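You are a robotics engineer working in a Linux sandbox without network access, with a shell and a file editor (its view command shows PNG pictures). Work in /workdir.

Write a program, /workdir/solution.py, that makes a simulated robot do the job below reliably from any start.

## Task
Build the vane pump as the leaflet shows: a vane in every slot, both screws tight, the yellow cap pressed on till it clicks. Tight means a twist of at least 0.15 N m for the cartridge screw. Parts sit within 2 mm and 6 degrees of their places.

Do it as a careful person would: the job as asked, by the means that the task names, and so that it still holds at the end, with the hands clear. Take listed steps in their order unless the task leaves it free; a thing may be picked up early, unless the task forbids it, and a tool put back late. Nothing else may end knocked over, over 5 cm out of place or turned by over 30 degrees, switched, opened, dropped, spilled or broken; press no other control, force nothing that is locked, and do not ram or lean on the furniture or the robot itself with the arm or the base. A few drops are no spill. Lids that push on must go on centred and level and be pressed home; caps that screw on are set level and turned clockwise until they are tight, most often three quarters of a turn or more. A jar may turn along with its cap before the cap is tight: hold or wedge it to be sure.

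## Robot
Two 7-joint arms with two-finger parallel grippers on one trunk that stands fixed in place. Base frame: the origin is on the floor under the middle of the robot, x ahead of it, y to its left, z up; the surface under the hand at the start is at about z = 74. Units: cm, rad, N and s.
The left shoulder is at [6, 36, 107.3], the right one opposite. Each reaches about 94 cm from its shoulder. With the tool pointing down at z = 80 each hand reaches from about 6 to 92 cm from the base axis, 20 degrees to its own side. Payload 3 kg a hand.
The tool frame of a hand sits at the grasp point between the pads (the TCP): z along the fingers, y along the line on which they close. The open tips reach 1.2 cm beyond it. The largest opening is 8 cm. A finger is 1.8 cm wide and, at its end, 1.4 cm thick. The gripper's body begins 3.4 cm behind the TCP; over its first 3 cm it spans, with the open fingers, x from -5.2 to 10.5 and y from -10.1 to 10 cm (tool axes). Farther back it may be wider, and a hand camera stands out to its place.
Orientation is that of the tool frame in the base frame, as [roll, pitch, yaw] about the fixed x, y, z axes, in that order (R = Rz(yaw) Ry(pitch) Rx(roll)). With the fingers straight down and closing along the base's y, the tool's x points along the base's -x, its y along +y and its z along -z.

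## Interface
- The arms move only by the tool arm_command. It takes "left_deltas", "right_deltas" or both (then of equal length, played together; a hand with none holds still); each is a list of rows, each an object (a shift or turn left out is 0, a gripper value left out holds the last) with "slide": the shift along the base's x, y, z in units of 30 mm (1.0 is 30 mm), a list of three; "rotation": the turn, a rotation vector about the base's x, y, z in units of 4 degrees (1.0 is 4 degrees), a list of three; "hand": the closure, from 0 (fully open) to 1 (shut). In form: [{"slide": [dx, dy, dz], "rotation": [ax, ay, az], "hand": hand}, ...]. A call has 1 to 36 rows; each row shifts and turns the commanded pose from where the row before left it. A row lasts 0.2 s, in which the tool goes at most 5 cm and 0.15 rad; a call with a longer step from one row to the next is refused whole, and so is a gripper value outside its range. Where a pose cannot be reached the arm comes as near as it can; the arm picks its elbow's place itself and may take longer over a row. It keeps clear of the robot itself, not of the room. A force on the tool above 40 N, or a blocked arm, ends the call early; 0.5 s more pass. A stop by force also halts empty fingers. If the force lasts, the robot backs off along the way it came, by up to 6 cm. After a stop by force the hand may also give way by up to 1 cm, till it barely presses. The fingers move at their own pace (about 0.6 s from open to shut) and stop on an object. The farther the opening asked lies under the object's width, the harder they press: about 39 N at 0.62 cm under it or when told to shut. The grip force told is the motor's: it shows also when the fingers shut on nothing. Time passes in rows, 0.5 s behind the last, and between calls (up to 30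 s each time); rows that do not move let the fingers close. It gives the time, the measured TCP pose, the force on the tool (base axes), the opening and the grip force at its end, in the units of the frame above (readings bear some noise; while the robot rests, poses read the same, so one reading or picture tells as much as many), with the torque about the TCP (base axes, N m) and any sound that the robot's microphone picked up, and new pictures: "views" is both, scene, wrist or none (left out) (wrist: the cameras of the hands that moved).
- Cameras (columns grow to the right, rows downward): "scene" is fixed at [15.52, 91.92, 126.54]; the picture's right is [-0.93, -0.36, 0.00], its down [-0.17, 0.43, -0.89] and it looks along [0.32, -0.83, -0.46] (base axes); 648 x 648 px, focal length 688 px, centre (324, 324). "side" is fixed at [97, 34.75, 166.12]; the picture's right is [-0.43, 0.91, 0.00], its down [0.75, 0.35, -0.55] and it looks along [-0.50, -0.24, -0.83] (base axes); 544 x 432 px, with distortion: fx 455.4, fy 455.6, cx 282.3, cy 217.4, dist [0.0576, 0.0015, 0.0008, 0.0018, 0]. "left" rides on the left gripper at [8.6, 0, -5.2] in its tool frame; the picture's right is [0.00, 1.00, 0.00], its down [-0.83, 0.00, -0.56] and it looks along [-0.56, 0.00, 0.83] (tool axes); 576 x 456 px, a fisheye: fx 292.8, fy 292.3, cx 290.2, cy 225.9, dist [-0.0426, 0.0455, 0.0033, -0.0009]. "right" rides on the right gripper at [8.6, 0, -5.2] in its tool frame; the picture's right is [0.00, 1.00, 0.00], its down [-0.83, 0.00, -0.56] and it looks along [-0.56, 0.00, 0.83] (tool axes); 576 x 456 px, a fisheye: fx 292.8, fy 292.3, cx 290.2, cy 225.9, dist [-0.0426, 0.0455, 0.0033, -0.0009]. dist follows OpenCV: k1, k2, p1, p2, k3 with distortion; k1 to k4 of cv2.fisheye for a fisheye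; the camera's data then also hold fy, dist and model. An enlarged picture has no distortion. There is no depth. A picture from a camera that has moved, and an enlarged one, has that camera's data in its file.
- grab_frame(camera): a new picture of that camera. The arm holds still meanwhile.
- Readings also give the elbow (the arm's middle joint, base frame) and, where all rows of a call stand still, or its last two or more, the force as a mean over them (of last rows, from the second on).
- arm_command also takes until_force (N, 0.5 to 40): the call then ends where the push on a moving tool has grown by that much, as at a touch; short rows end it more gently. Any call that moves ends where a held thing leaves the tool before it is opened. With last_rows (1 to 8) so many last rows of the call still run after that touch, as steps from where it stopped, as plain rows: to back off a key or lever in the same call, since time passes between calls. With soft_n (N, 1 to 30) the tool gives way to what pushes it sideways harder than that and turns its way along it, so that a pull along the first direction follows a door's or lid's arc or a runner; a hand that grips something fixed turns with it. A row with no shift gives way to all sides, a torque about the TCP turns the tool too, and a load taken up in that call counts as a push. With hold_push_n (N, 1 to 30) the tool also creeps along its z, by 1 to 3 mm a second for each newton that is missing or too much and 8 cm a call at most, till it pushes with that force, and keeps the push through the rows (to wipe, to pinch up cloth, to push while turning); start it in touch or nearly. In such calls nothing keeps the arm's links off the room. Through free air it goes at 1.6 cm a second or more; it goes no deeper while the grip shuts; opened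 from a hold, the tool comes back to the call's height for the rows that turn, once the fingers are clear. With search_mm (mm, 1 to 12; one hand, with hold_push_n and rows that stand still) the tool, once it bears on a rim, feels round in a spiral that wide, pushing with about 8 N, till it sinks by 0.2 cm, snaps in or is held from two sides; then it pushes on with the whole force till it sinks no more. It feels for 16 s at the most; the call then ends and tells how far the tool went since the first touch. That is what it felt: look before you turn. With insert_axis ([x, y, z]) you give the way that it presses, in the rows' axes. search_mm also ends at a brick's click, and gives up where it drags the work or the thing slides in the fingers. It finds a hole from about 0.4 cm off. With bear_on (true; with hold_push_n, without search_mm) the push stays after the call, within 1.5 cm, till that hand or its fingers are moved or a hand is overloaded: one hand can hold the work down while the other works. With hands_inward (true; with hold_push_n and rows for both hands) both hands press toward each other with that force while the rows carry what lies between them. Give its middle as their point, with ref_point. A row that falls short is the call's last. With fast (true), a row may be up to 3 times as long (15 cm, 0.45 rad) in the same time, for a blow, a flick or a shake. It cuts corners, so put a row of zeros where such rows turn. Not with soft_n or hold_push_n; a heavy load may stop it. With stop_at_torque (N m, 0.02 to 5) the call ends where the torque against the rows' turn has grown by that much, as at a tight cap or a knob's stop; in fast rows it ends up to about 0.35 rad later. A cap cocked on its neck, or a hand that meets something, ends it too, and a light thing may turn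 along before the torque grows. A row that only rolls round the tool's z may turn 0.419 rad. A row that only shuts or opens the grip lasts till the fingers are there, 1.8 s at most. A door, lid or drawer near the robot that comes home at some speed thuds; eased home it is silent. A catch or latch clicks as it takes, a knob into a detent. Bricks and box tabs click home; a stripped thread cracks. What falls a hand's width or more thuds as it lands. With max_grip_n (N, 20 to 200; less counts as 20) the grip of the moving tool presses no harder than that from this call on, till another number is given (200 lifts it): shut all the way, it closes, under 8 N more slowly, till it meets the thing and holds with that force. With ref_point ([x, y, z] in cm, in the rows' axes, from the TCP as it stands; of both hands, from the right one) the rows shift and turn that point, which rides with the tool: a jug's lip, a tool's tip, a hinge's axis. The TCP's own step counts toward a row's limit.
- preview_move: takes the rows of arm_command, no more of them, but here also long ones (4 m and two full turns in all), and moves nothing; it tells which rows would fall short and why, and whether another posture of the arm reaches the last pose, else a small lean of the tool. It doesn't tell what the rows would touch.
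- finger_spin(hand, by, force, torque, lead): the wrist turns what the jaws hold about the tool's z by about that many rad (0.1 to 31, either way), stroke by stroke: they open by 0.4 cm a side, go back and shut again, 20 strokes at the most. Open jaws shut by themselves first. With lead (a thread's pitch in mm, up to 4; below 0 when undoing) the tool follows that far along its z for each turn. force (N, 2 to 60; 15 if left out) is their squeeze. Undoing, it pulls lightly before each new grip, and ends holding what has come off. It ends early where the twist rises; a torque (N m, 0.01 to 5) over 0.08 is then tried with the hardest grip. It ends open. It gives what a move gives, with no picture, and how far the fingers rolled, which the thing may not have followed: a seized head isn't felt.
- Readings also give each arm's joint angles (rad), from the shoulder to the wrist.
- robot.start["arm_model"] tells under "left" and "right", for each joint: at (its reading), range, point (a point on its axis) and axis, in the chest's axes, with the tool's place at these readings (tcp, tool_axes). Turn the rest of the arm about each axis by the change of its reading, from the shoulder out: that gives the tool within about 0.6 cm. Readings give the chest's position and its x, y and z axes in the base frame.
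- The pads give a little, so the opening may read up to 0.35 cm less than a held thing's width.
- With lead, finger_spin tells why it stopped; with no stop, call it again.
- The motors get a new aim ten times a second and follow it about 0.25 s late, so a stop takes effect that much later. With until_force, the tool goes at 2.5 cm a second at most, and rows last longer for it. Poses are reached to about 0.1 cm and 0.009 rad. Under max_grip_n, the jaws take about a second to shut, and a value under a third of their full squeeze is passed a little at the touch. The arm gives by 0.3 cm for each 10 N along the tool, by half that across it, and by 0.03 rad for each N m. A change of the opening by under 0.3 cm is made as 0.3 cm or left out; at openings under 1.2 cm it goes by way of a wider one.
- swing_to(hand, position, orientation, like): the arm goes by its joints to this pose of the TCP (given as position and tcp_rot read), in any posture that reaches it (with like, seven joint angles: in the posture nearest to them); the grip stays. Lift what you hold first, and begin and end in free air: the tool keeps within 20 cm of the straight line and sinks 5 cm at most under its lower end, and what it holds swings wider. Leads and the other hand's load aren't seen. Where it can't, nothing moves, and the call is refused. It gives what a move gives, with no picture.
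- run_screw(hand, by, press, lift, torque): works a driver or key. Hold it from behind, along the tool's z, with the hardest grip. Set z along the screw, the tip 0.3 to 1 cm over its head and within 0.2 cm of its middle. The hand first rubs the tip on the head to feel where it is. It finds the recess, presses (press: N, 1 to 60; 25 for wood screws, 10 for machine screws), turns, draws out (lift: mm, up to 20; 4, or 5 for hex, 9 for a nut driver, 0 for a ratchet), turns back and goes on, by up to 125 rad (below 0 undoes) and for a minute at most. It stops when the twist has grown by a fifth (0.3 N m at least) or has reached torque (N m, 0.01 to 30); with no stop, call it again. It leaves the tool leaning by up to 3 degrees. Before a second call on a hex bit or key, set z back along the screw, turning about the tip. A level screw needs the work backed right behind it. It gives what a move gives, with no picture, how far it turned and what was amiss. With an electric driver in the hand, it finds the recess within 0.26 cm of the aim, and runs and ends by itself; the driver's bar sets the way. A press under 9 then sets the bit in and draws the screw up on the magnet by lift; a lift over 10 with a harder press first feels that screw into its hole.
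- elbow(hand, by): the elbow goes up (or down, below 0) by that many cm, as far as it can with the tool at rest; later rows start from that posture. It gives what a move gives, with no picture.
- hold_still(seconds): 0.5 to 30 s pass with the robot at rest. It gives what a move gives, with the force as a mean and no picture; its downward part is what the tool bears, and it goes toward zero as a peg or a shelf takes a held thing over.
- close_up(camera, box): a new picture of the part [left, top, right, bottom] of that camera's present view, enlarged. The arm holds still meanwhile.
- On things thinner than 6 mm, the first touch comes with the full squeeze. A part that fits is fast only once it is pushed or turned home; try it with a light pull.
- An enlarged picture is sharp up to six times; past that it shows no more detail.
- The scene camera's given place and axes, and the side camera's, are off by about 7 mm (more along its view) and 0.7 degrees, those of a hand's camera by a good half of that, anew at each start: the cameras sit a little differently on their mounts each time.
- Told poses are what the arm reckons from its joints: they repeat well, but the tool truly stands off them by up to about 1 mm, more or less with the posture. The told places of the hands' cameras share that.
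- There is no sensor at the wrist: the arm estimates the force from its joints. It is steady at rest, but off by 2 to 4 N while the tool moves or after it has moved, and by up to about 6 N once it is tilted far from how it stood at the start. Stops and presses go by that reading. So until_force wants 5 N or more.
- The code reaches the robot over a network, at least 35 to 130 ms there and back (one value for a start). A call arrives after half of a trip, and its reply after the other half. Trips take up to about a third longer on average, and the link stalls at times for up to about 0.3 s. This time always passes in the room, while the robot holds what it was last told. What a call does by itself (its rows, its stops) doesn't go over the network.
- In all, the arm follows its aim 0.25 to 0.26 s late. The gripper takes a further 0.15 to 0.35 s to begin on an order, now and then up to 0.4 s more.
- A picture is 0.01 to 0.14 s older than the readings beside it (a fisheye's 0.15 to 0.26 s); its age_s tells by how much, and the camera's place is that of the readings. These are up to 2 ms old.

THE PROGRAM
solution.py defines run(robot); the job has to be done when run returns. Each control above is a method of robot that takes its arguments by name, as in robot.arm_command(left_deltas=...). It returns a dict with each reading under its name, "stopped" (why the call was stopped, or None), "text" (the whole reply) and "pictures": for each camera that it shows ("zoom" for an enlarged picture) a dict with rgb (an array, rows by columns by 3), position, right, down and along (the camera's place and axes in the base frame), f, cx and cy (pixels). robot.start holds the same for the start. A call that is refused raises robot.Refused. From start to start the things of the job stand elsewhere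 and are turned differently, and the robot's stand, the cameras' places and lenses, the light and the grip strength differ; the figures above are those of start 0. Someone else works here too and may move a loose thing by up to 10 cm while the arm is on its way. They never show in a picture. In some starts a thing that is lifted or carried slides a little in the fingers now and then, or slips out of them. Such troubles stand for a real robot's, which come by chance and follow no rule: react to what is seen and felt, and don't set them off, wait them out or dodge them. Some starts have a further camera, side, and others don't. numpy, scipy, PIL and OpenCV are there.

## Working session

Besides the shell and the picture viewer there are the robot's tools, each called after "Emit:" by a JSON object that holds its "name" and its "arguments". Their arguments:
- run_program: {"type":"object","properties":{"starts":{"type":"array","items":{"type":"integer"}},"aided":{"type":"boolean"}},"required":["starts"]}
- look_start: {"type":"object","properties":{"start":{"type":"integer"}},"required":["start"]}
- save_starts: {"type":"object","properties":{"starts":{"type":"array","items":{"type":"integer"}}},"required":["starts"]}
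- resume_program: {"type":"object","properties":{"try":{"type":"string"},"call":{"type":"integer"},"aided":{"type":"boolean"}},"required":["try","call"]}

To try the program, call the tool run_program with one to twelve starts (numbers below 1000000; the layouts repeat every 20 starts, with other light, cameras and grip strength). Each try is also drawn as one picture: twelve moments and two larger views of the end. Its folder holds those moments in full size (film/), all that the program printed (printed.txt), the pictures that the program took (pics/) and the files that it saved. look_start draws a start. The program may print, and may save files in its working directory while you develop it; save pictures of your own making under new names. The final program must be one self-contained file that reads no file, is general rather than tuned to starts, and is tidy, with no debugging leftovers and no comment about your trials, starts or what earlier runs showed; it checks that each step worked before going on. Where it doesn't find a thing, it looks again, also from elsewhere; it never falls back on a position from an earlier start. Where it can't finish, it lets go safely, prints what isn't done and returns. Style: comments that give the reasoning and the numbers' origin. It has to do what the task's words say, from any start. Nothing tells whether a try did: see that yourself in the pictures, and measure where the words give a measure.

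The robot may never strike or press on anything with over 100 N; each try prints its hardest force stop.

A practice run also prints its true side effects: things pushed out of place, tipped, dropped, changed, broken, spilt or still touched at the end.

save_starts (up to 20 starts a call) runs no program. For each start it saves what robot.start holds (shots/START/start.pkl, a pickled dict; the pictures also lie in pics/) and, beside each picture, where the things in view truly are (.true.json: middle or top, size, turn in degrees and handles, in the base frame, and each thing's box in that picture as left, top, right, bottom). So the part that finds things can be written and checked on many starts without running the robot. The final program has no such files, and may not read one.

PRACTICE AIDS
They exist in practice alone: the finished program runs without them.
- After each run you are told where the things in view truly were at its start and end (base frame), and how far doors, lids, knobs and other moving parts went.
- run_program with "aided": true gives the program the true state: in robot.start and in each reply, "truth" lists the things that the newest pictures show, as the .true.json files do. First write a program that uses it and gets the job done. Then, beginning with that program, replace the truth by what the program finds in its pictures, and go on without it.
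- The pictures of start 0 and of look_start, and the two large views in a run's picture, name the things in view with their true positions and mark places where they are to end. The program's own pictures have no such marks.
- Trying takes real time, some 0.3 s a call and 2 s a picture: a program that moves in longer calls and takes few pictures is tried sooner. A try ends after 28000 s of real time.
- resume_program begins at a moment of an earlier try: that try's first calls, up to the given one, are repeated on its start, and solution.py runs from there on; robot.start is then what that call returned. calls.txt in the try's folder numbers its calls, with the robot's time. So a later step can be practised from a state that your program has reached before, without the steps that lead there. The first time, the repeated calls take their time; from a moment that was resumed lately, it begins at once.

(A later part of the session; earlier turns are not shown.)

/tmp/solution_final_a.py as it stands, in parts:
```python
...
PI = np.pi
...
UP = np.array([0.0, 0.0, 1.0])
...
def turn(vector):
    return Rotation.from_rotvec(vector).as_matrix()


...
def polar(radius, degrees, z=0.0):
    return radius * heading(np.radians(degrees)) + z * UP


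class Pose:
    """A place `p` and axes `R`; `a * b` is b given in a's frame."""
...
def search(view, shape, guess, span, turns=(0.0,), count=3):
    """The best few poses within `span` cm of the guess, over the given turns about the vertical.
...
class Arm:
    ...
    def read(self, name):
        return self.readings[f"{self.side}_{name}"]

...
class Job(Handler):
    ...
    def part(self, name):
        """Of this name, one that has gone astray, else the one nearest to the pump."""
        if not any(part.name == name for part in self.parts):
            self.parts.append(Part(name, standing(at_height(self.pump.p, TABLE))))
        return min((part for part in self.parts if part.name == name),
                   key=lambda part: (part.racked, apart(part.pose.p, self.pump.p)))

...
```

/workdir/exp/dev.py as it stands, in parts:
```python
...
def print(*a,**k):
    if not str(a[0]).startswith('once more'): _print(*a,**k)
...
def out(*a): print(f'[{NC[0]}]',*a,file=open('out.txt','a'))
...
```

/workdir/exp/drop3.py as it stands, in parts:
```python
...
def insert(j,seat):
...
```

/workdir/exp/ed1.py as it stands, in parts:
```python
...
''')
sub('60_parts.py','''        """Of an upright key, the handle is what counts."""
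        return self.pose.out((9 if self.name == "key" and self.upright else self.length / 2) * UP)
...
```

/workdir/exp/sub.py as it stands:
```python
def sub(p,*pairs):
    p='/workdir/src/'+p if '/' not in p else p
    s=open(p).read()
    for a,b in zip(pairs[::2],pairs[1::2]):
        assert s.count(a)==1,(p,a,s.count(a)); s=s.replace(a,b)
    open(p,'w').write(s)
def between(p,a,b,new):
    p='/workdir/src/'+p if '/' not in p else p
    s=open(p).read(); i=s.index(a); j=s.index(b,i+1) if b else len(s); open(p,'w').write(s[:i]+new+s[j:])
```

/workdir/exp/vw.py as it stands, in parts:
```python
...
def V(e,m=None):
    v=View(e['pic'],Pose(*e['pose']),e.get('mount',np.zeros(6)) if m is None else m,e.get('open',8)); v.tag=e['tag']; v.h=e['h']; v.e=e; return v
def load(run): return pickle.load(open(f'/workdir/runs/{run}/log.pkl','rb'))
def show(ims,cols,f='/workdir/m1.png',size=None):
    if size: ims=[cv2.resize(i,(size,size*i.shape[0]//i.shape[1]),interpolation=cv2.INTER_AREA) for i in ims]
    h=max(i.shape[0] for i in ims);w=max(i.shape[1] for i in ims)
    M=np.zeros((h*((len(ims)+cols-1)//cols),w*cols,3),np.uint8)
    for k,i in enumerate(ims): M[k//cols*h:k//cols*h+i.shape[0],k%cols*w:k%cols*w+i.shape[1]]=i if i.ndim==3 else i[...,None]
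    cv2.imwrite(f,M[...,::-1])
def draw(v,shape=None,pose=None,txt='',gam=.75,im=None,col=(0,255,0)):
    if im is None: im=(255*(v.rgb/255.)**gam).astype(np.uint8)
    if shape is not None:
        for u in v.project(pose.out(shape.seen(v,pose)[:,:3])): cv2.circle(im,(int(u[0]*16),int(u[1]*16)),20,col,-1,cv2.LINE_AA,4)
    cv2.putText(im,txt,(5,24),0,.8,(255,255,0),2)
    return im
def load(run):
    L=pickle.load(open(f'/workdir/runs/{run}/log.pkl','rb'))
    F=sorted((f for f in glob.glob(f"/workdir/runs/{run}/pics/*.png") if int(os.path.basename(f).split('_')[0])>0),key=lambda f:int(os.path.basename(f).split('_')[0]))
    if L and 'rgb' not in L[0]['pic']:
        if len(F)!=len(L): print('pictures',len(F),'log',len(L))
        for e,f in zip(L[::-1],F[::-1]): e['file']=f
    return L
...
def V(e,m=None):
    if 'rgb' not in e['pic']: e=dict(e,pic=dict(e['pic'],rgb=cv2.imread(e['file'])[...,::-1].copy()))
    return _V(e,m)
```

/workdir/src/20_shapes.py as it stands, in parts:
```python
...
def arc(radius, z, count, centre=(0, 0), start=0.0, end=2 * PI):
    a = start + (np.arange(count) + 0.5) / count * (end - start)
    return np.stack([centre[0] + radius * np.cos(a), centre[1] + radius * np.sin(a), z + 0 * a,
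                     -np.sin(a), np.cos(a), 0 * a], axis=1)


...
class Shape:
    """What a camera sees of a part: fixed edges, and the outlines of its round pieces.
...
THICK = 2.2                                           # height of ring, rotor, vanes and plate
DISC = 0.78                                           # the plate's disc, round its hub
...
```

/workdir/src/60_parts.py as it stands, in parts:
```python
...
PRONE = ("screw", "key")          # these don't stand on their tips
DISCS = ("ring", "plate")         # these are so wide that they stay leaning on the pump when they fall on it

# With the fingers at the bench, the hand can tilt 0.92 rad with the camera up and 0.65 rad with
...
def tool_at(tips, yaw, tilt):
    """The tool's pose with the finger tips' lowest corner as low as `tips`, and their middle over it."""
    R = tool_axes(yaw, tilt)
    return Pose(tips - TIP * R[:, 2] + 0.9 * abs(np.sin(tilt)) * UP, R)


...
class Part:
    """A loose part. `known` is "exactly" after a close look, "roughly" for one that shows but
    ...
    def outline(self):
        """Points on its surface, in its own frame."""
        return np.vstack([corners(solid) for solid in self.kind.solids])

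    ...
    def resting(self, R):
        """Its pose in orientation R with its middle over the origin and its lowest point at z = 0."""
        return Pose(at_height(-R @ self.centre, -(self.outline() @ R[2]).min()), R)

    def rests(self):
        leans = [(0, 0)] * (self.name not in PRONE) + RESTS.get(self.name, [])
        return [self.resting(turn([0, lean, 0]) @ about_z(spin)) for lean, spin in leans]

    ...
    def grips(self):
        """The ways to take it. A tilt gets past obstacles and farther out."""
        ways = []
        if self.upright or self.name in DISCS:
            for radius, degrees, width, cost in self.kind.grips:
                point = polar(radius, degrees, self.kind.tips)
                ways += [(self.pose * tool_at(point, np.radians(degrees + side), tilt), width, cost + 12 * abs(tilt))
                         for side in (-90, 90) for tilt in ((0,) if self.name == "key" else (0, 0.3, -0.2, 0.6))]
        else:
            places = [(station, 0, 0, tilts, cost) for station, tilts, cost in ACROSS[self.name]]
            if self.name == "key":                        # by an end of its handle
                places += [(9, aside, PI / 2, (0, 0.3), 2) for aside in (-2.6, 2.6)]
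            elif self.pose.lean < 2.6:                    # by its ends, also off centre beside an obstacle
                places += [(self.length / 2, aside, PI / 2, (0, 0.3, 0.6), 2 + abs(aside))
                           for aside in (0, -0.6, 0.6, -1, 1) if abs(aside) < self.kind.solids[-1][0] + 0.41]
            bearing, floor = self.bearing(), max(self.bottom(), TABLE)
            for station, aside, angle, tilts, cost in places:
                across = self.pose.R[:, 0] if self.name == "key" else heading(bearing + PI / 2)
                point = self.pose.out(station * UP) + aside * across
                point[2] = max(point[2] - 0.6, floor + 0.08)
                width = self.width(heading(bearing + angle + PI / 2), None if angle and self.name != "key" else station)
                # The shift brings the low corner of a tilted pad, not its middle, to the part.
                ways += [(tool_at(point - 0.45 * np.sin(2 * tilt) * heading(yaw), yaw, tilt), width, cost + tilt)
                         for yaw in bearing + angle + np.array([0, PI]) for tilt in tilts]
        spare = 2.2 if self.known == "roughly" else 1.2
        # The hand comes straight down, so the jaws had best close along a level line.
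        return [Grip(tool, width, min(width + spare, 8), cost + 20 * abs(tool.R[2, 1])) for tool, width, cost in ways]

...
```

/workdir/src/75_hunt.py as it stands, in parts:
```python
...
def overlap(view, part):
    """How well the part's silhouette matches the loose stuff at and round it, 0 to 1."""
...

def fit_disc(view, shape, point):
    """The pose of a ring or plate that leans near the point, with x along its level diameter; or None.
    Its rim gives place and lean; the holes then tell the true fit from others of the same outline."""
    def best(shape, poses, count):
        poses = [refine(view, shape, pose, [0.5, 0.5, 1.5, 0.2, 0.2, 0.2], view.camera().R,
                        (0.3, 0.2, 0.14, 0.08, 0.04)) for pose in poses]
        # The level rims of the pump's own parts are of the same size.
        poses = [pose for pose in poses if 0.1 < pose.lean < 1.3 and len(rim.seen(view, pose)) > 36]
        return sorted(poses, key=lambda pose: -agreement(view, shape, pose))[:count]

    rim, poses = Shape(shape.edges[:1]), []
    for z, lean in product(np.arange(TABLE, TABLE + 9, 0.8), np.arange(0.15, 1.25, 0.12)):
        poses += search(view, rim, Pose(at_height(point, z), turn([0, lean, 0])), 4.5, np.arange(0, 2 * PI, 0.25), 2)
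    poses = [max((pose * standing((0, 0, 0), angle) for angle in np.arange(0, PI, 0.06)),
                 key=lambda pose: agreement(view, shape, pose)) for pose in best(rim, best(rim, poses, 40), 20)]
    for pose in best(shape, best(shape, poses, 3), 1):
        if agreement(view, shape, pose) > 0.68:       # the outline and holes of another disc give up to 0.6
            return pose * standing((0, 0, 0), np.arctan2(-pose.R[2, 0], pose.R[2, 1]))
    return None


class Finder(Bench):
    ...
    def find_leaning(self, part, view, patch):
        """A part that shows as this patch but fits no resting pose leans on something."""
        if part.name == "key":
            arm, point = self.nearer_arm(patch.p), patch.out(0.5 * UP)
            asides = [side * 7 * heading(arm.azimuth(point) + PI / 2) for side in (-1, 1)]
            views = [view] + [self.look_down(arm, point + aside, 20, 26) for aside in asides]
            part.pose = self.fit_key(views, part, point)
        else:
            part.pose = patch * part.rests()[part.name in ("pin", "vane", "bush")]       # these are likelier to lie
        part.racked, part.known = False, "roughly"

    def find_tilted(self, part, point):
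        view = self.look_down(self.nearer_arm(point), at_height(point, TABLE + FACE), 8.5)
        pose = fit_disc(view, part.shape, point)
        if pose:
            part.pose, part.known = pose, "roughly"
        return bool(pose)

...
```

```bash
cd /workdir && python3 - <<'E'
import sys; sys.path.insert(0,'exp')
from sub import *
sub('60_parts.py',
'''DISCS = ("ring", "plate")         # these are so wide that they stay leaning on the pump when they fall on it
''','''# These are so wide that they stay leaning on the pump when they fall on it: radius and height of their top rims.
DISCS = {"ring": (4.355, THICK), "plate": (4.39, DISC), "rotor": (2.625, THICK)}
''',
'''            for radius, degrees, width, cost in self.kind.grips:
                point = polar(radius, degrees, self.kind.tips)
                ways += [(self.pose * tool_at(point, np.radians(degrees + side), tilt), width, cost + 12 * abs(tilt))
                         for side in (-90, 90) for tilt in ((0,) if self.name == "key" else (0, 0.3, -0.2, 0.6))]
''','''            tilts = (0,) if self.name == "key" else (0, 0.3, -0.2, 0.6) + (0.8,) * (not self.upright)
            for radius, degrees, width, cost in self.kind.grips:
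                point = polar(radius, degrees, self.kind.tips)
                ways += [(self.pose * tool_at(point, np.radians(degrees + side), tilt), width, cost + 12 * abs(tilt))
                         for side in (-90, 90) for tilt in tilts]
''')
sub('75_hunt.py',
'''def fit_disc(view, shape, point):
    """The pose of a ring or plate that leans near the point, with x along its level diameter; or None.
    Its rim gives place and lean; the holes then tell the true fit from others of the same outline."""
''','''def fit_disc(view, part, point):
    """The pose of a disc that leans near the point, with x along its level diameter; or None.
    Its rim gives place and lean; its holes then tell the true fit from others of the same outline."""
    shape, rim, poses = part.shape, Shape([arc(*DISCS[part.name], 48)]), []

''',
'''    rim, poses = Shape(shape.edges[:1]), []
''','',
'''fit_disc(view, part.shape, point)''','''fit_disc(view, part, point)''',
'''        else:
            part.pose = patch * part.rests()[''','''        elif part.name == "rotor":                # it may stand on its rim, where none of its edges shows
            poses = [patch * part.resting(turn([lean, 0, 0])) for lean in (0, PI / 2)]
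            part.pose = max(poses, key=lambda pose: overlap(view, Part(part.name, pose)))
        else:
            part.pose = patch * part.rests()[''')
E
cat > exp/r3.py <<'E'
exec(open('/workdir/exp/vw.py').read())
import re
_ag=agreement; last=[0,None,None]
def agreement(v,s,p):
    q=_ag(v,s,p); last[:]=q,s,p; return q
def after(run,pat,k=0):
    T=open(f'runs/{run}/out.txt').read().split('\n'); i=[i for i,l in enumerate(T) if pat in l][-1]
    return [(int(m.group(1)),[float(x) for x in m.group(2).split()[:2]]) for l in T[i:] for m in [re.search(r'locate#(\d+) R\w+ \[([^\]]*)\]',l)] if m]
for r,pat,name in [('040_start2','DROP ring','ring'),('040_start13','DROP rotor','rotor'),('040_start0','DROP rotor','rotor')][int(sys.argv[1])::2]:
    L=load(r); A=dict(after(r,pat)); ks=list(A)[:2]
    if name=='ring':
        ks=[e['n'] for e in L if e['n']>ks[0] and not e['fits'] and 'model' not in e['pic']][:3]; print(ks); A={k:(56.2,1.7) for k in ks}; ks=ks[1:]
    for k in ks:
        v=V([e for e in L if e['n']==k][0]); t=time.time()
        p=fit_disc(v,Part(name,Pose()),A[k]); print(r,k,name,p and (p.out(1.1*UP),round(p.lean,2),p.R[2,0].round(3)),round(last[0],2),round(time.time()-t),flush=True)
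        cv2.imwrite(f'/tmp/d_{r}_{k}.png',draw(v,last[1],last[2],f'{r[-7:]}:{k} {last[0]:.2f}')[...,::-1])
E
rm -f /tmp/d_*.png; export OMP_NUM_THREADS=1 OPENBLAS_NUM_THREADS=1; (timeout 550 python3 exp/r3.py 0 & timeout 550 python3 exp/r3.py 1; wait); python3 - <<'E'
exec(open('/workdir/exp/vw.py').read())
show([cv2.imread(f)[...,::-1] for f in sorted(glob.glob('/tmp/d_*.png'))],3,size=400)
E
```

```text
[264, 274, 316]
040_start2 274 ring None 0.39 19
040_start13 492 rotor None 0.31 26
040_start2 316 ring None 0.38 19
040_start13 500 rotor None 0.02 25
040_start0 446 rotor None 0.28 25
040_start0 452 rotor None 0.02 22
```

View /workdir/m1.png

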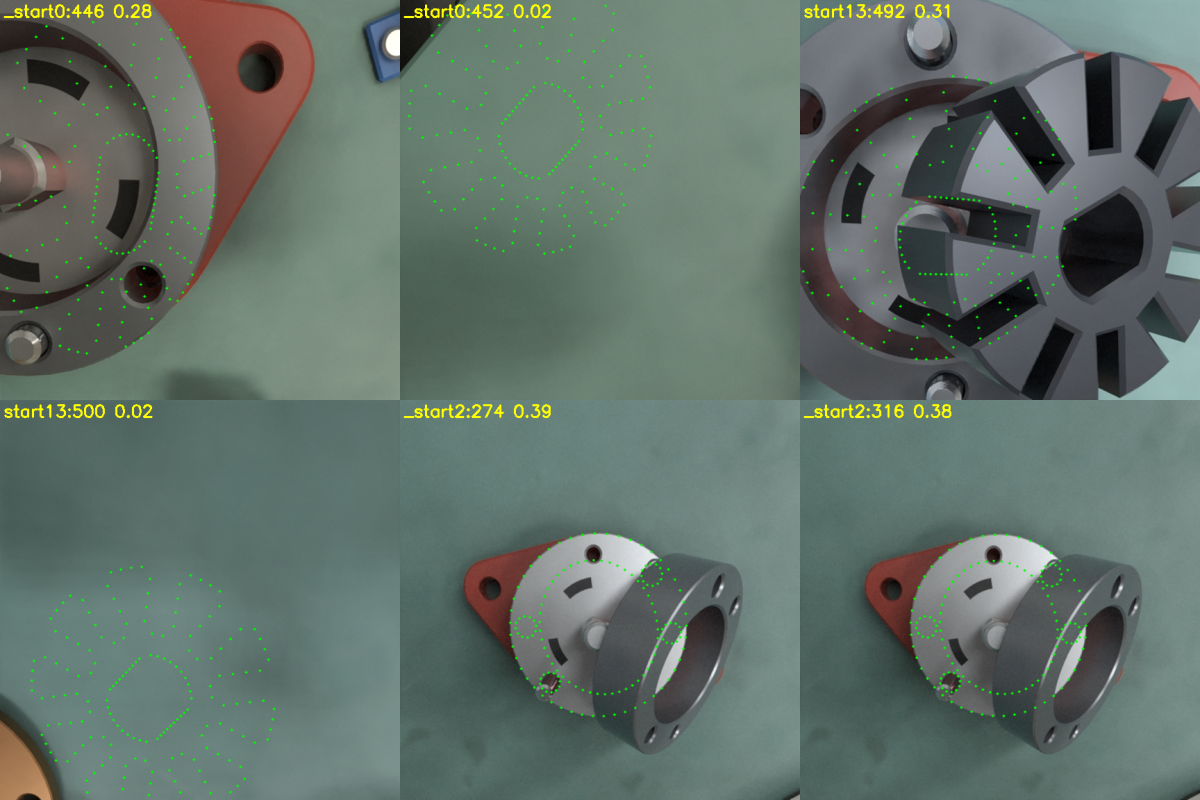

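```bash
cd /workdir && wc -l src/*.py && cat src/80_job.py src/90_run.py
```

```text
    26 src/00_head.py
    79 src/10_geom.py
   154 src/20_shapes.py
   248 src/30_view.py
   165 src/40_survey.py
   161 src/50_arm.py
   227 src/60_parts.py
   239 src/70_bench.py
   264 src/75_hunt.py
   321 src/78_handle.py
   235 src/80_job.py
     9 src/90_run.py
  2128 total


# ---------------------------------------------------------------- the job

# before, after: how the pump looks before and after the part is put in
# top:   what then shows of the part
# entry: how high over its seat the part first meets something that fits it closely
# free:  the highest that it may be let go, to drop the rest of the way in its guide
Step = namedtuple("Step", "before after top entry free")
STEPS = {
    "pin": Step(BODY, BODY, PIN_IN_HOLE, 1.1, 0.0),
    "ring": Step(BODY, PUMP_WITH_RING, RING, 2.7, 0.0),
    "rotor": Step(PUMP_WITH_RING, PUMP_WITH_ROTOR, ROTOR, 2.2, 1.6),
    "vane": Step(PUMP_WITH_ROTOR, PUMP_WITH_ROTOR, None, THICK, 1.5),
    "plate": Step(PUMP_WITH_RING, PUMP_WITH_PLATE, PLATE, 0.5, 0.0),
    "bush": Step(PUMP_WITH_PLATE, PUMP_WITH_PLATE, BUSH_TOP, 1.75, 1.0),
    "screw": Step(PUMP_CLOSED, PUMP_CLOSED, SCREW_HEAD, 3.2, 1.2),
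    "cap": Step(PUMP_CLOSED, PUMP_CLOSED, CAP, 1.0, 0.0),
}
VANE_RADIUS = 2.1                 # of a vane's middle; at 2.04 it lies against the root of its slot
TRIES = 15                        # for each step


def shows_vane(view, pump, seat):
    """Whether a vane stands in this slot. Its top is the same steel as the ring's and as bright, glare
    or none; an empty slot has under 0.6 of that tone. A slot behind the shaft can't be judged."""
    top = Shape([placed(line((-0.4, 0, THICK), (0.45, 0, THICK), 12), seat)], SHAFT).seen(view, pump)[:, :3]
    if len(top) < 12:
        return False
    vane, ring = (np.median(view.sample(view.tone, pump.out(points)[None]))
                  for points in (top, arc(3.9, FACE + THICK, 18)[:, :3]))
    poses = [refine(view, VANE_IN_RACK, pump * seat * Pose([out, 0, 0]), [0.15, 0.06, 0, 0, 0, 0.05], (pump * seat).R)
             for out in (0, 0.25)]
    return vane > 0.8 * ring and max(agreement(view, VANE_IN_RACK, pose) for pose in poses) > GOOD


class Job(Handler):

    def __init__(self, robot):
        super().__init__(robot)
        # One screw's pull can ease the other, so each is gone over a second time.
        self.to_tighten = list(SCREW_ANGLES) * 2

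    def part(self, name):
        """Of this name, one that has gone astray, else the one nearest to the pump."""
        if not any(part.name == name for part in self.parts):
            self.parts.append(Part(name, standing(at_height(self.pump.p, TABLE))))
        return min((part for part in self.parts if part.name == name),
                   key=lambda part: (part.racked, apart(part.pose.p, self.pump.p)))

    # -------- looking at the pump

    def see_pump(self, arm, shape):
        """Measure the pump from where the hand is. Returns the picture and the pump's pose in it."""
        top = np.median(shape.edges[0][:, 2]) * UP
        view = arm.look(self.pump.out(top), 4.2 if shape is PUMP_WITH_ROTOR else 5.6)
        pose, merit = locate(view, shape, self.pump, 1.0, 0.1, 0.15)
        if merit < GOOD:
            return view, None
        self.pump = standing(at_height(pose.out(top), TABLE), pose.yaw)
        return view, pose

    def aim_at_pump(self, arm, shape):
        if self.see_pump(arm, shape)[1] is None:
            self.find_body(shape)
            raise Trouble("the pump wasn't where it had been")

    def is_seated(self, arm, name, seat):
        """Whether the part shows in its seat, from one side or, failing that, from another."""
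        step = STEPS[name]
        for yaw in (arm.yaw(arm.aim), *(arm.azimuth(self.pump.p) + arm.sign * np.array([-0.8, 0.8, -1.8]))):
            places = [at_height(self.pump.p - back * heading(yaw), TABLE + height)
                      for height in (13.5, 17) for back in (1.5, 5)]
            tool = self.first_free(arm, [Pose(place, tool_axes(yaw)) for place in places])
            if tool is None:
                continue
            self.travel(arm, tool)
            view, pump = self.see_pump(arm, step.after)
            if pump is None or abs(pump.p[2] - TABLE) > 0.3 or pump.lean > 0.05:
                continue
            if name == "vane":
                if shows_vane(view, pump, seat):
                    return True
            else:
                # A loose screw leans and stands as high as its thread has met the hole's.
                play = 0.2 if name == "screw" else 0
                pose = refine(view, step.top, pump * seat, [play / 2, play / 2, play, 0, 0, 0]) if play else pump * seat
                rise, merit = height_of(view, step.top, pose, np.arange(-0.3, 0.65, 0.05))
                if merit > 0.5 and rise < 0.18:
                    return True
        return False

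    # -------- putting parts in

    def insert(self, seat):
        """Lower the load into its seat (given in the pump's frame) and let it go."""
        arm, part, _, width = self.load
        step = STEPS[part.name]
        for _ in range(3):
            tool = self.pump * seat * self.load.held.inverse()
            over = Pose(tool.p, tool_axes(arm.yaw(tool))).raised(TABLE + 10.5 - (self.pump * seat).p[2])
            # Held beyond or beside the pump, a large part doesn't hide it.
            shifts = [(-5, 0, 0), (-5, 0, -4), (0, 7, 0), (0, -7, 0)] if part.size() > 2 else [(-1, 0, 0)]
            self.travel(arm, self.first_free(arm, [over * Pose(shift) for shift in shifts]) or over)
            self.aim_at_pump(arm, step.before)
            self.check_hold()
            tool, posts = self.pump * seat * self.load.held.inverse(), self.posts()
            lift = next((lift for lift in np.arange(0, step.free + 0.41, 0.1)
                         if room_for(posts, tool.raised(lift), let_go_at(width)) > 0), step.free)
            self.travel(arm, Pose(at_height(tool.p, over.p[2]), tool.R))
            if self.lower(tool, step.entry, lift):
                if part.name == "vane":           # back against the root of the slot
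                    arm.move(Pose(arm.aim.p - 0.08 * self.pump.R @ (seat.p * [1, 1, 0]) / VANE_RADIUS, arm.aim.R))
                return self.let_go()
            if arm.read("opening") < 0.1:
                break
            arm.move(arm.aim.raised(4), step=1.0)
        raise Trouble(f"the {part.name} didn't go in")

    def press(self, arm, point, force):
        """Push down on a point with the shut finger tips."""
        tool = Pose(point + TIP * UP, tool_axes(arm.yaw(arm.aim)))
        self.travel(arm, tool.raised(4), opening=0)
        arm.set_jaws(0)
        arm.move(tool.raised(-1.5), step=0.25, until_force=force)
        arm.move(tool.raised(4), step=1.5)

    def fit(self, name, seat):
        part = self.part(name)
        arm = self.nearer_arm(self.pump.p)
        # After a mishap at the pump it may have dropped into its seat.
        there = not part.known and apart(part.middle(), self.pump.out(seat.p)) < 1.5
        if not (there and self.is_seated(arm, name, seat)) or name == "cap":
            turns = (0, PI) if part.kind.shape.period else ROUND_ABOUT
            goal = self.fetch(part, [self.pump * seat * standing((0, 0, 0), yaw) for yaw in turns], STEPS[name].free)
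            arm = self.load.arm
            arm.heard = ""
            self.insert(self.pump.inverse() * goal)
            part.pose = self.pump * seat
            for force in (30, 38) if name == "cap" else ():
                if "snap" not in arm.heard or force == 30:
                    self.press(arm, part.pose.out(CAP_TALL * UP), force)
            if not self.is_seated(arm, name, seat):
                raise Trouble(f"the {name} doesn't show in its seat")
        self.parts.remove(part)
        self.fitted.append((name, seat))

    # -------- the screws

    def draw_out(self, arm):
        """Lift the key out of the screw. A twist that is left on it can wedge it so firmly that the pump
        would come along. Then it is turned back by as much as arm and pads have given, 0.1 rad at most."""
        start = arm.aim
        for back in (0, 0.05, 0.1, 0.03):
            arm.move(Pose(start.p, about_z(back) @ start.R))
            if arm.move(arm.aim.raised(1.5), step=0.25, until_force=12):
                return
            if arm.read("opening") < 0.1:
                break
        self.let_go()
        raise Trouble("the key didn't come out of the screw")

    def drive(self, degrees):
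        """Turn one screw with the key till it is down on the plate and tight."""
        arm, head = self.load.arm, polar(BOLT_CIRCLE, degrees, DECK + HEAD)
        R = tool_axes(arm.azimuth(self.pump.out(head)) + 0.5)
        for _ in range(12):
            self.travel(arm, Pose(self.pump.out(head) - R @ self.load.held.p, R).raised(3))
            self.aim_at_pump(arm, PUMP_CLOSED)
            self.check_hold()
            tip = self.load.held.p
            if np.hypot(*tip[:2]) > 0.4:          # run_screw makes up for a lean of 3 degrees, 0.5 cm at the tip
                raise Trouble("the key has swung in the fingers")
            tool = Pose(self.pump.out(head) - R @ tip, R)
            # The tip lands on the head or in its socket, which is 0.5 cm deep, whatever the screw's height.
            arm.move(tool.raised(1.5), step=1.0)
            if arm.move(tool.raised(-1.1), step=0.25, until_force=TOUCH - 2):
                raise Trouble("the key finds no screw")
            start = Pose(at_height(tool.p, arm.aim.p[2] + 0.85), R)
            arm.move(start)
            arm.settle(start, 0.04, tip)
            reply = arm.call("run_screw", hand=arm.side, by=60, press=10, lift=5, torque=0.4)
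            arm.aim = arm.pose()
            tight, down = "twist" in (reply["stopped"] or ""), arm.aim.p[2] < tool.p[2] - 0.2
            self.draw_out(arm)
            if tight and down:
                return
        raise Trouble("the screw doesn't get tight")

    def tighten(self):
        key = self.part("key")
        if self.to_tighten:
            self.fetch(key, [standing(self.pump.out((DECK + HEAD) * UP), yaw) for yaw in ROUND_ABOUT])
        while self.to_tighten:
            self.drive(self.to_tighten[0])
            self.to_tighten.pop(0)
        # The key goes back into its holder, turned as it was.
        home = [self.holder * standing((0, 0, 0), yaw) for yaw in (0, 0.2, -0.2)]
        for _ in range(4):
            if self.load and self.plan_with_load(home):
                self.set_down(self.plan_with_load(home))
            self.free_hands()
            self.find(key)
            if key.racked and apart(key.pose.p, self.holder.p) < 1.2:
                return
            self.fetch(key, home)
        raise Trouble("the key isn't back in its holder")

    # -------- all of it

    def steps(self):
        """The leaflet's steps, in its order: (what, method, arguments)."""
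        seats = [("pin", standing(polar(BOLT_CIRCLE, a, FACE - 1.1))) for a in PIN_ANGLES]
        seats += [(name, standing(FACE * UP)) for name in ("ring", "rotor")]
        seats += [("vane", standing(polar(VANE_RADIUS, a, FACE), np.radians(a))) for a in range(0, 360, 36)]
        seats += [("plate", standing((FACE + THICK) * UP)), ("bush", standing((FACE + 2 * THICK - 1.75) * UP))]
        seats += [("screw", standing(polar(BOLT_CIRCLE, a, FACE - 0.2))) for a in SCREW_ANGLES]
        steps = [("finding the parts", self.prepare, ())] + [(seat[0], self.fit, seat) for seat in seats]
        return steps + [("tightening", self.tighten, ()), ("cap", self.fit, ("cap", standing(7.5 * UP)))]

    def persist(self, method, arguments):
        """Do a step, and after each mishap clear the hands and begin it again. Returns whether it got done."""
        for _ in range(TRIES):
            try:
                self.free_hands()
                method(*arguments)
                return True
            except (Trouble, ValueError, cv2.error) as trouble:       # the last two: a fit with too little to go on
                print(f"once more: {trouble}")
        return False

    def finish(self):
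        """Put down what may still be held, and take both hands clear."""
        for arm in self.arms:
            self.persist(self.park, (arm,))


def run(robot):
    job = Job(robot)
    steps = job.steps()
    while steps and job.persist(*steps[0][1:]):
        steps.pop(0)
    job.finish()
    print("not done: " + ", ".join(step[0] for step in steps) if steps else "the pump is built")
```

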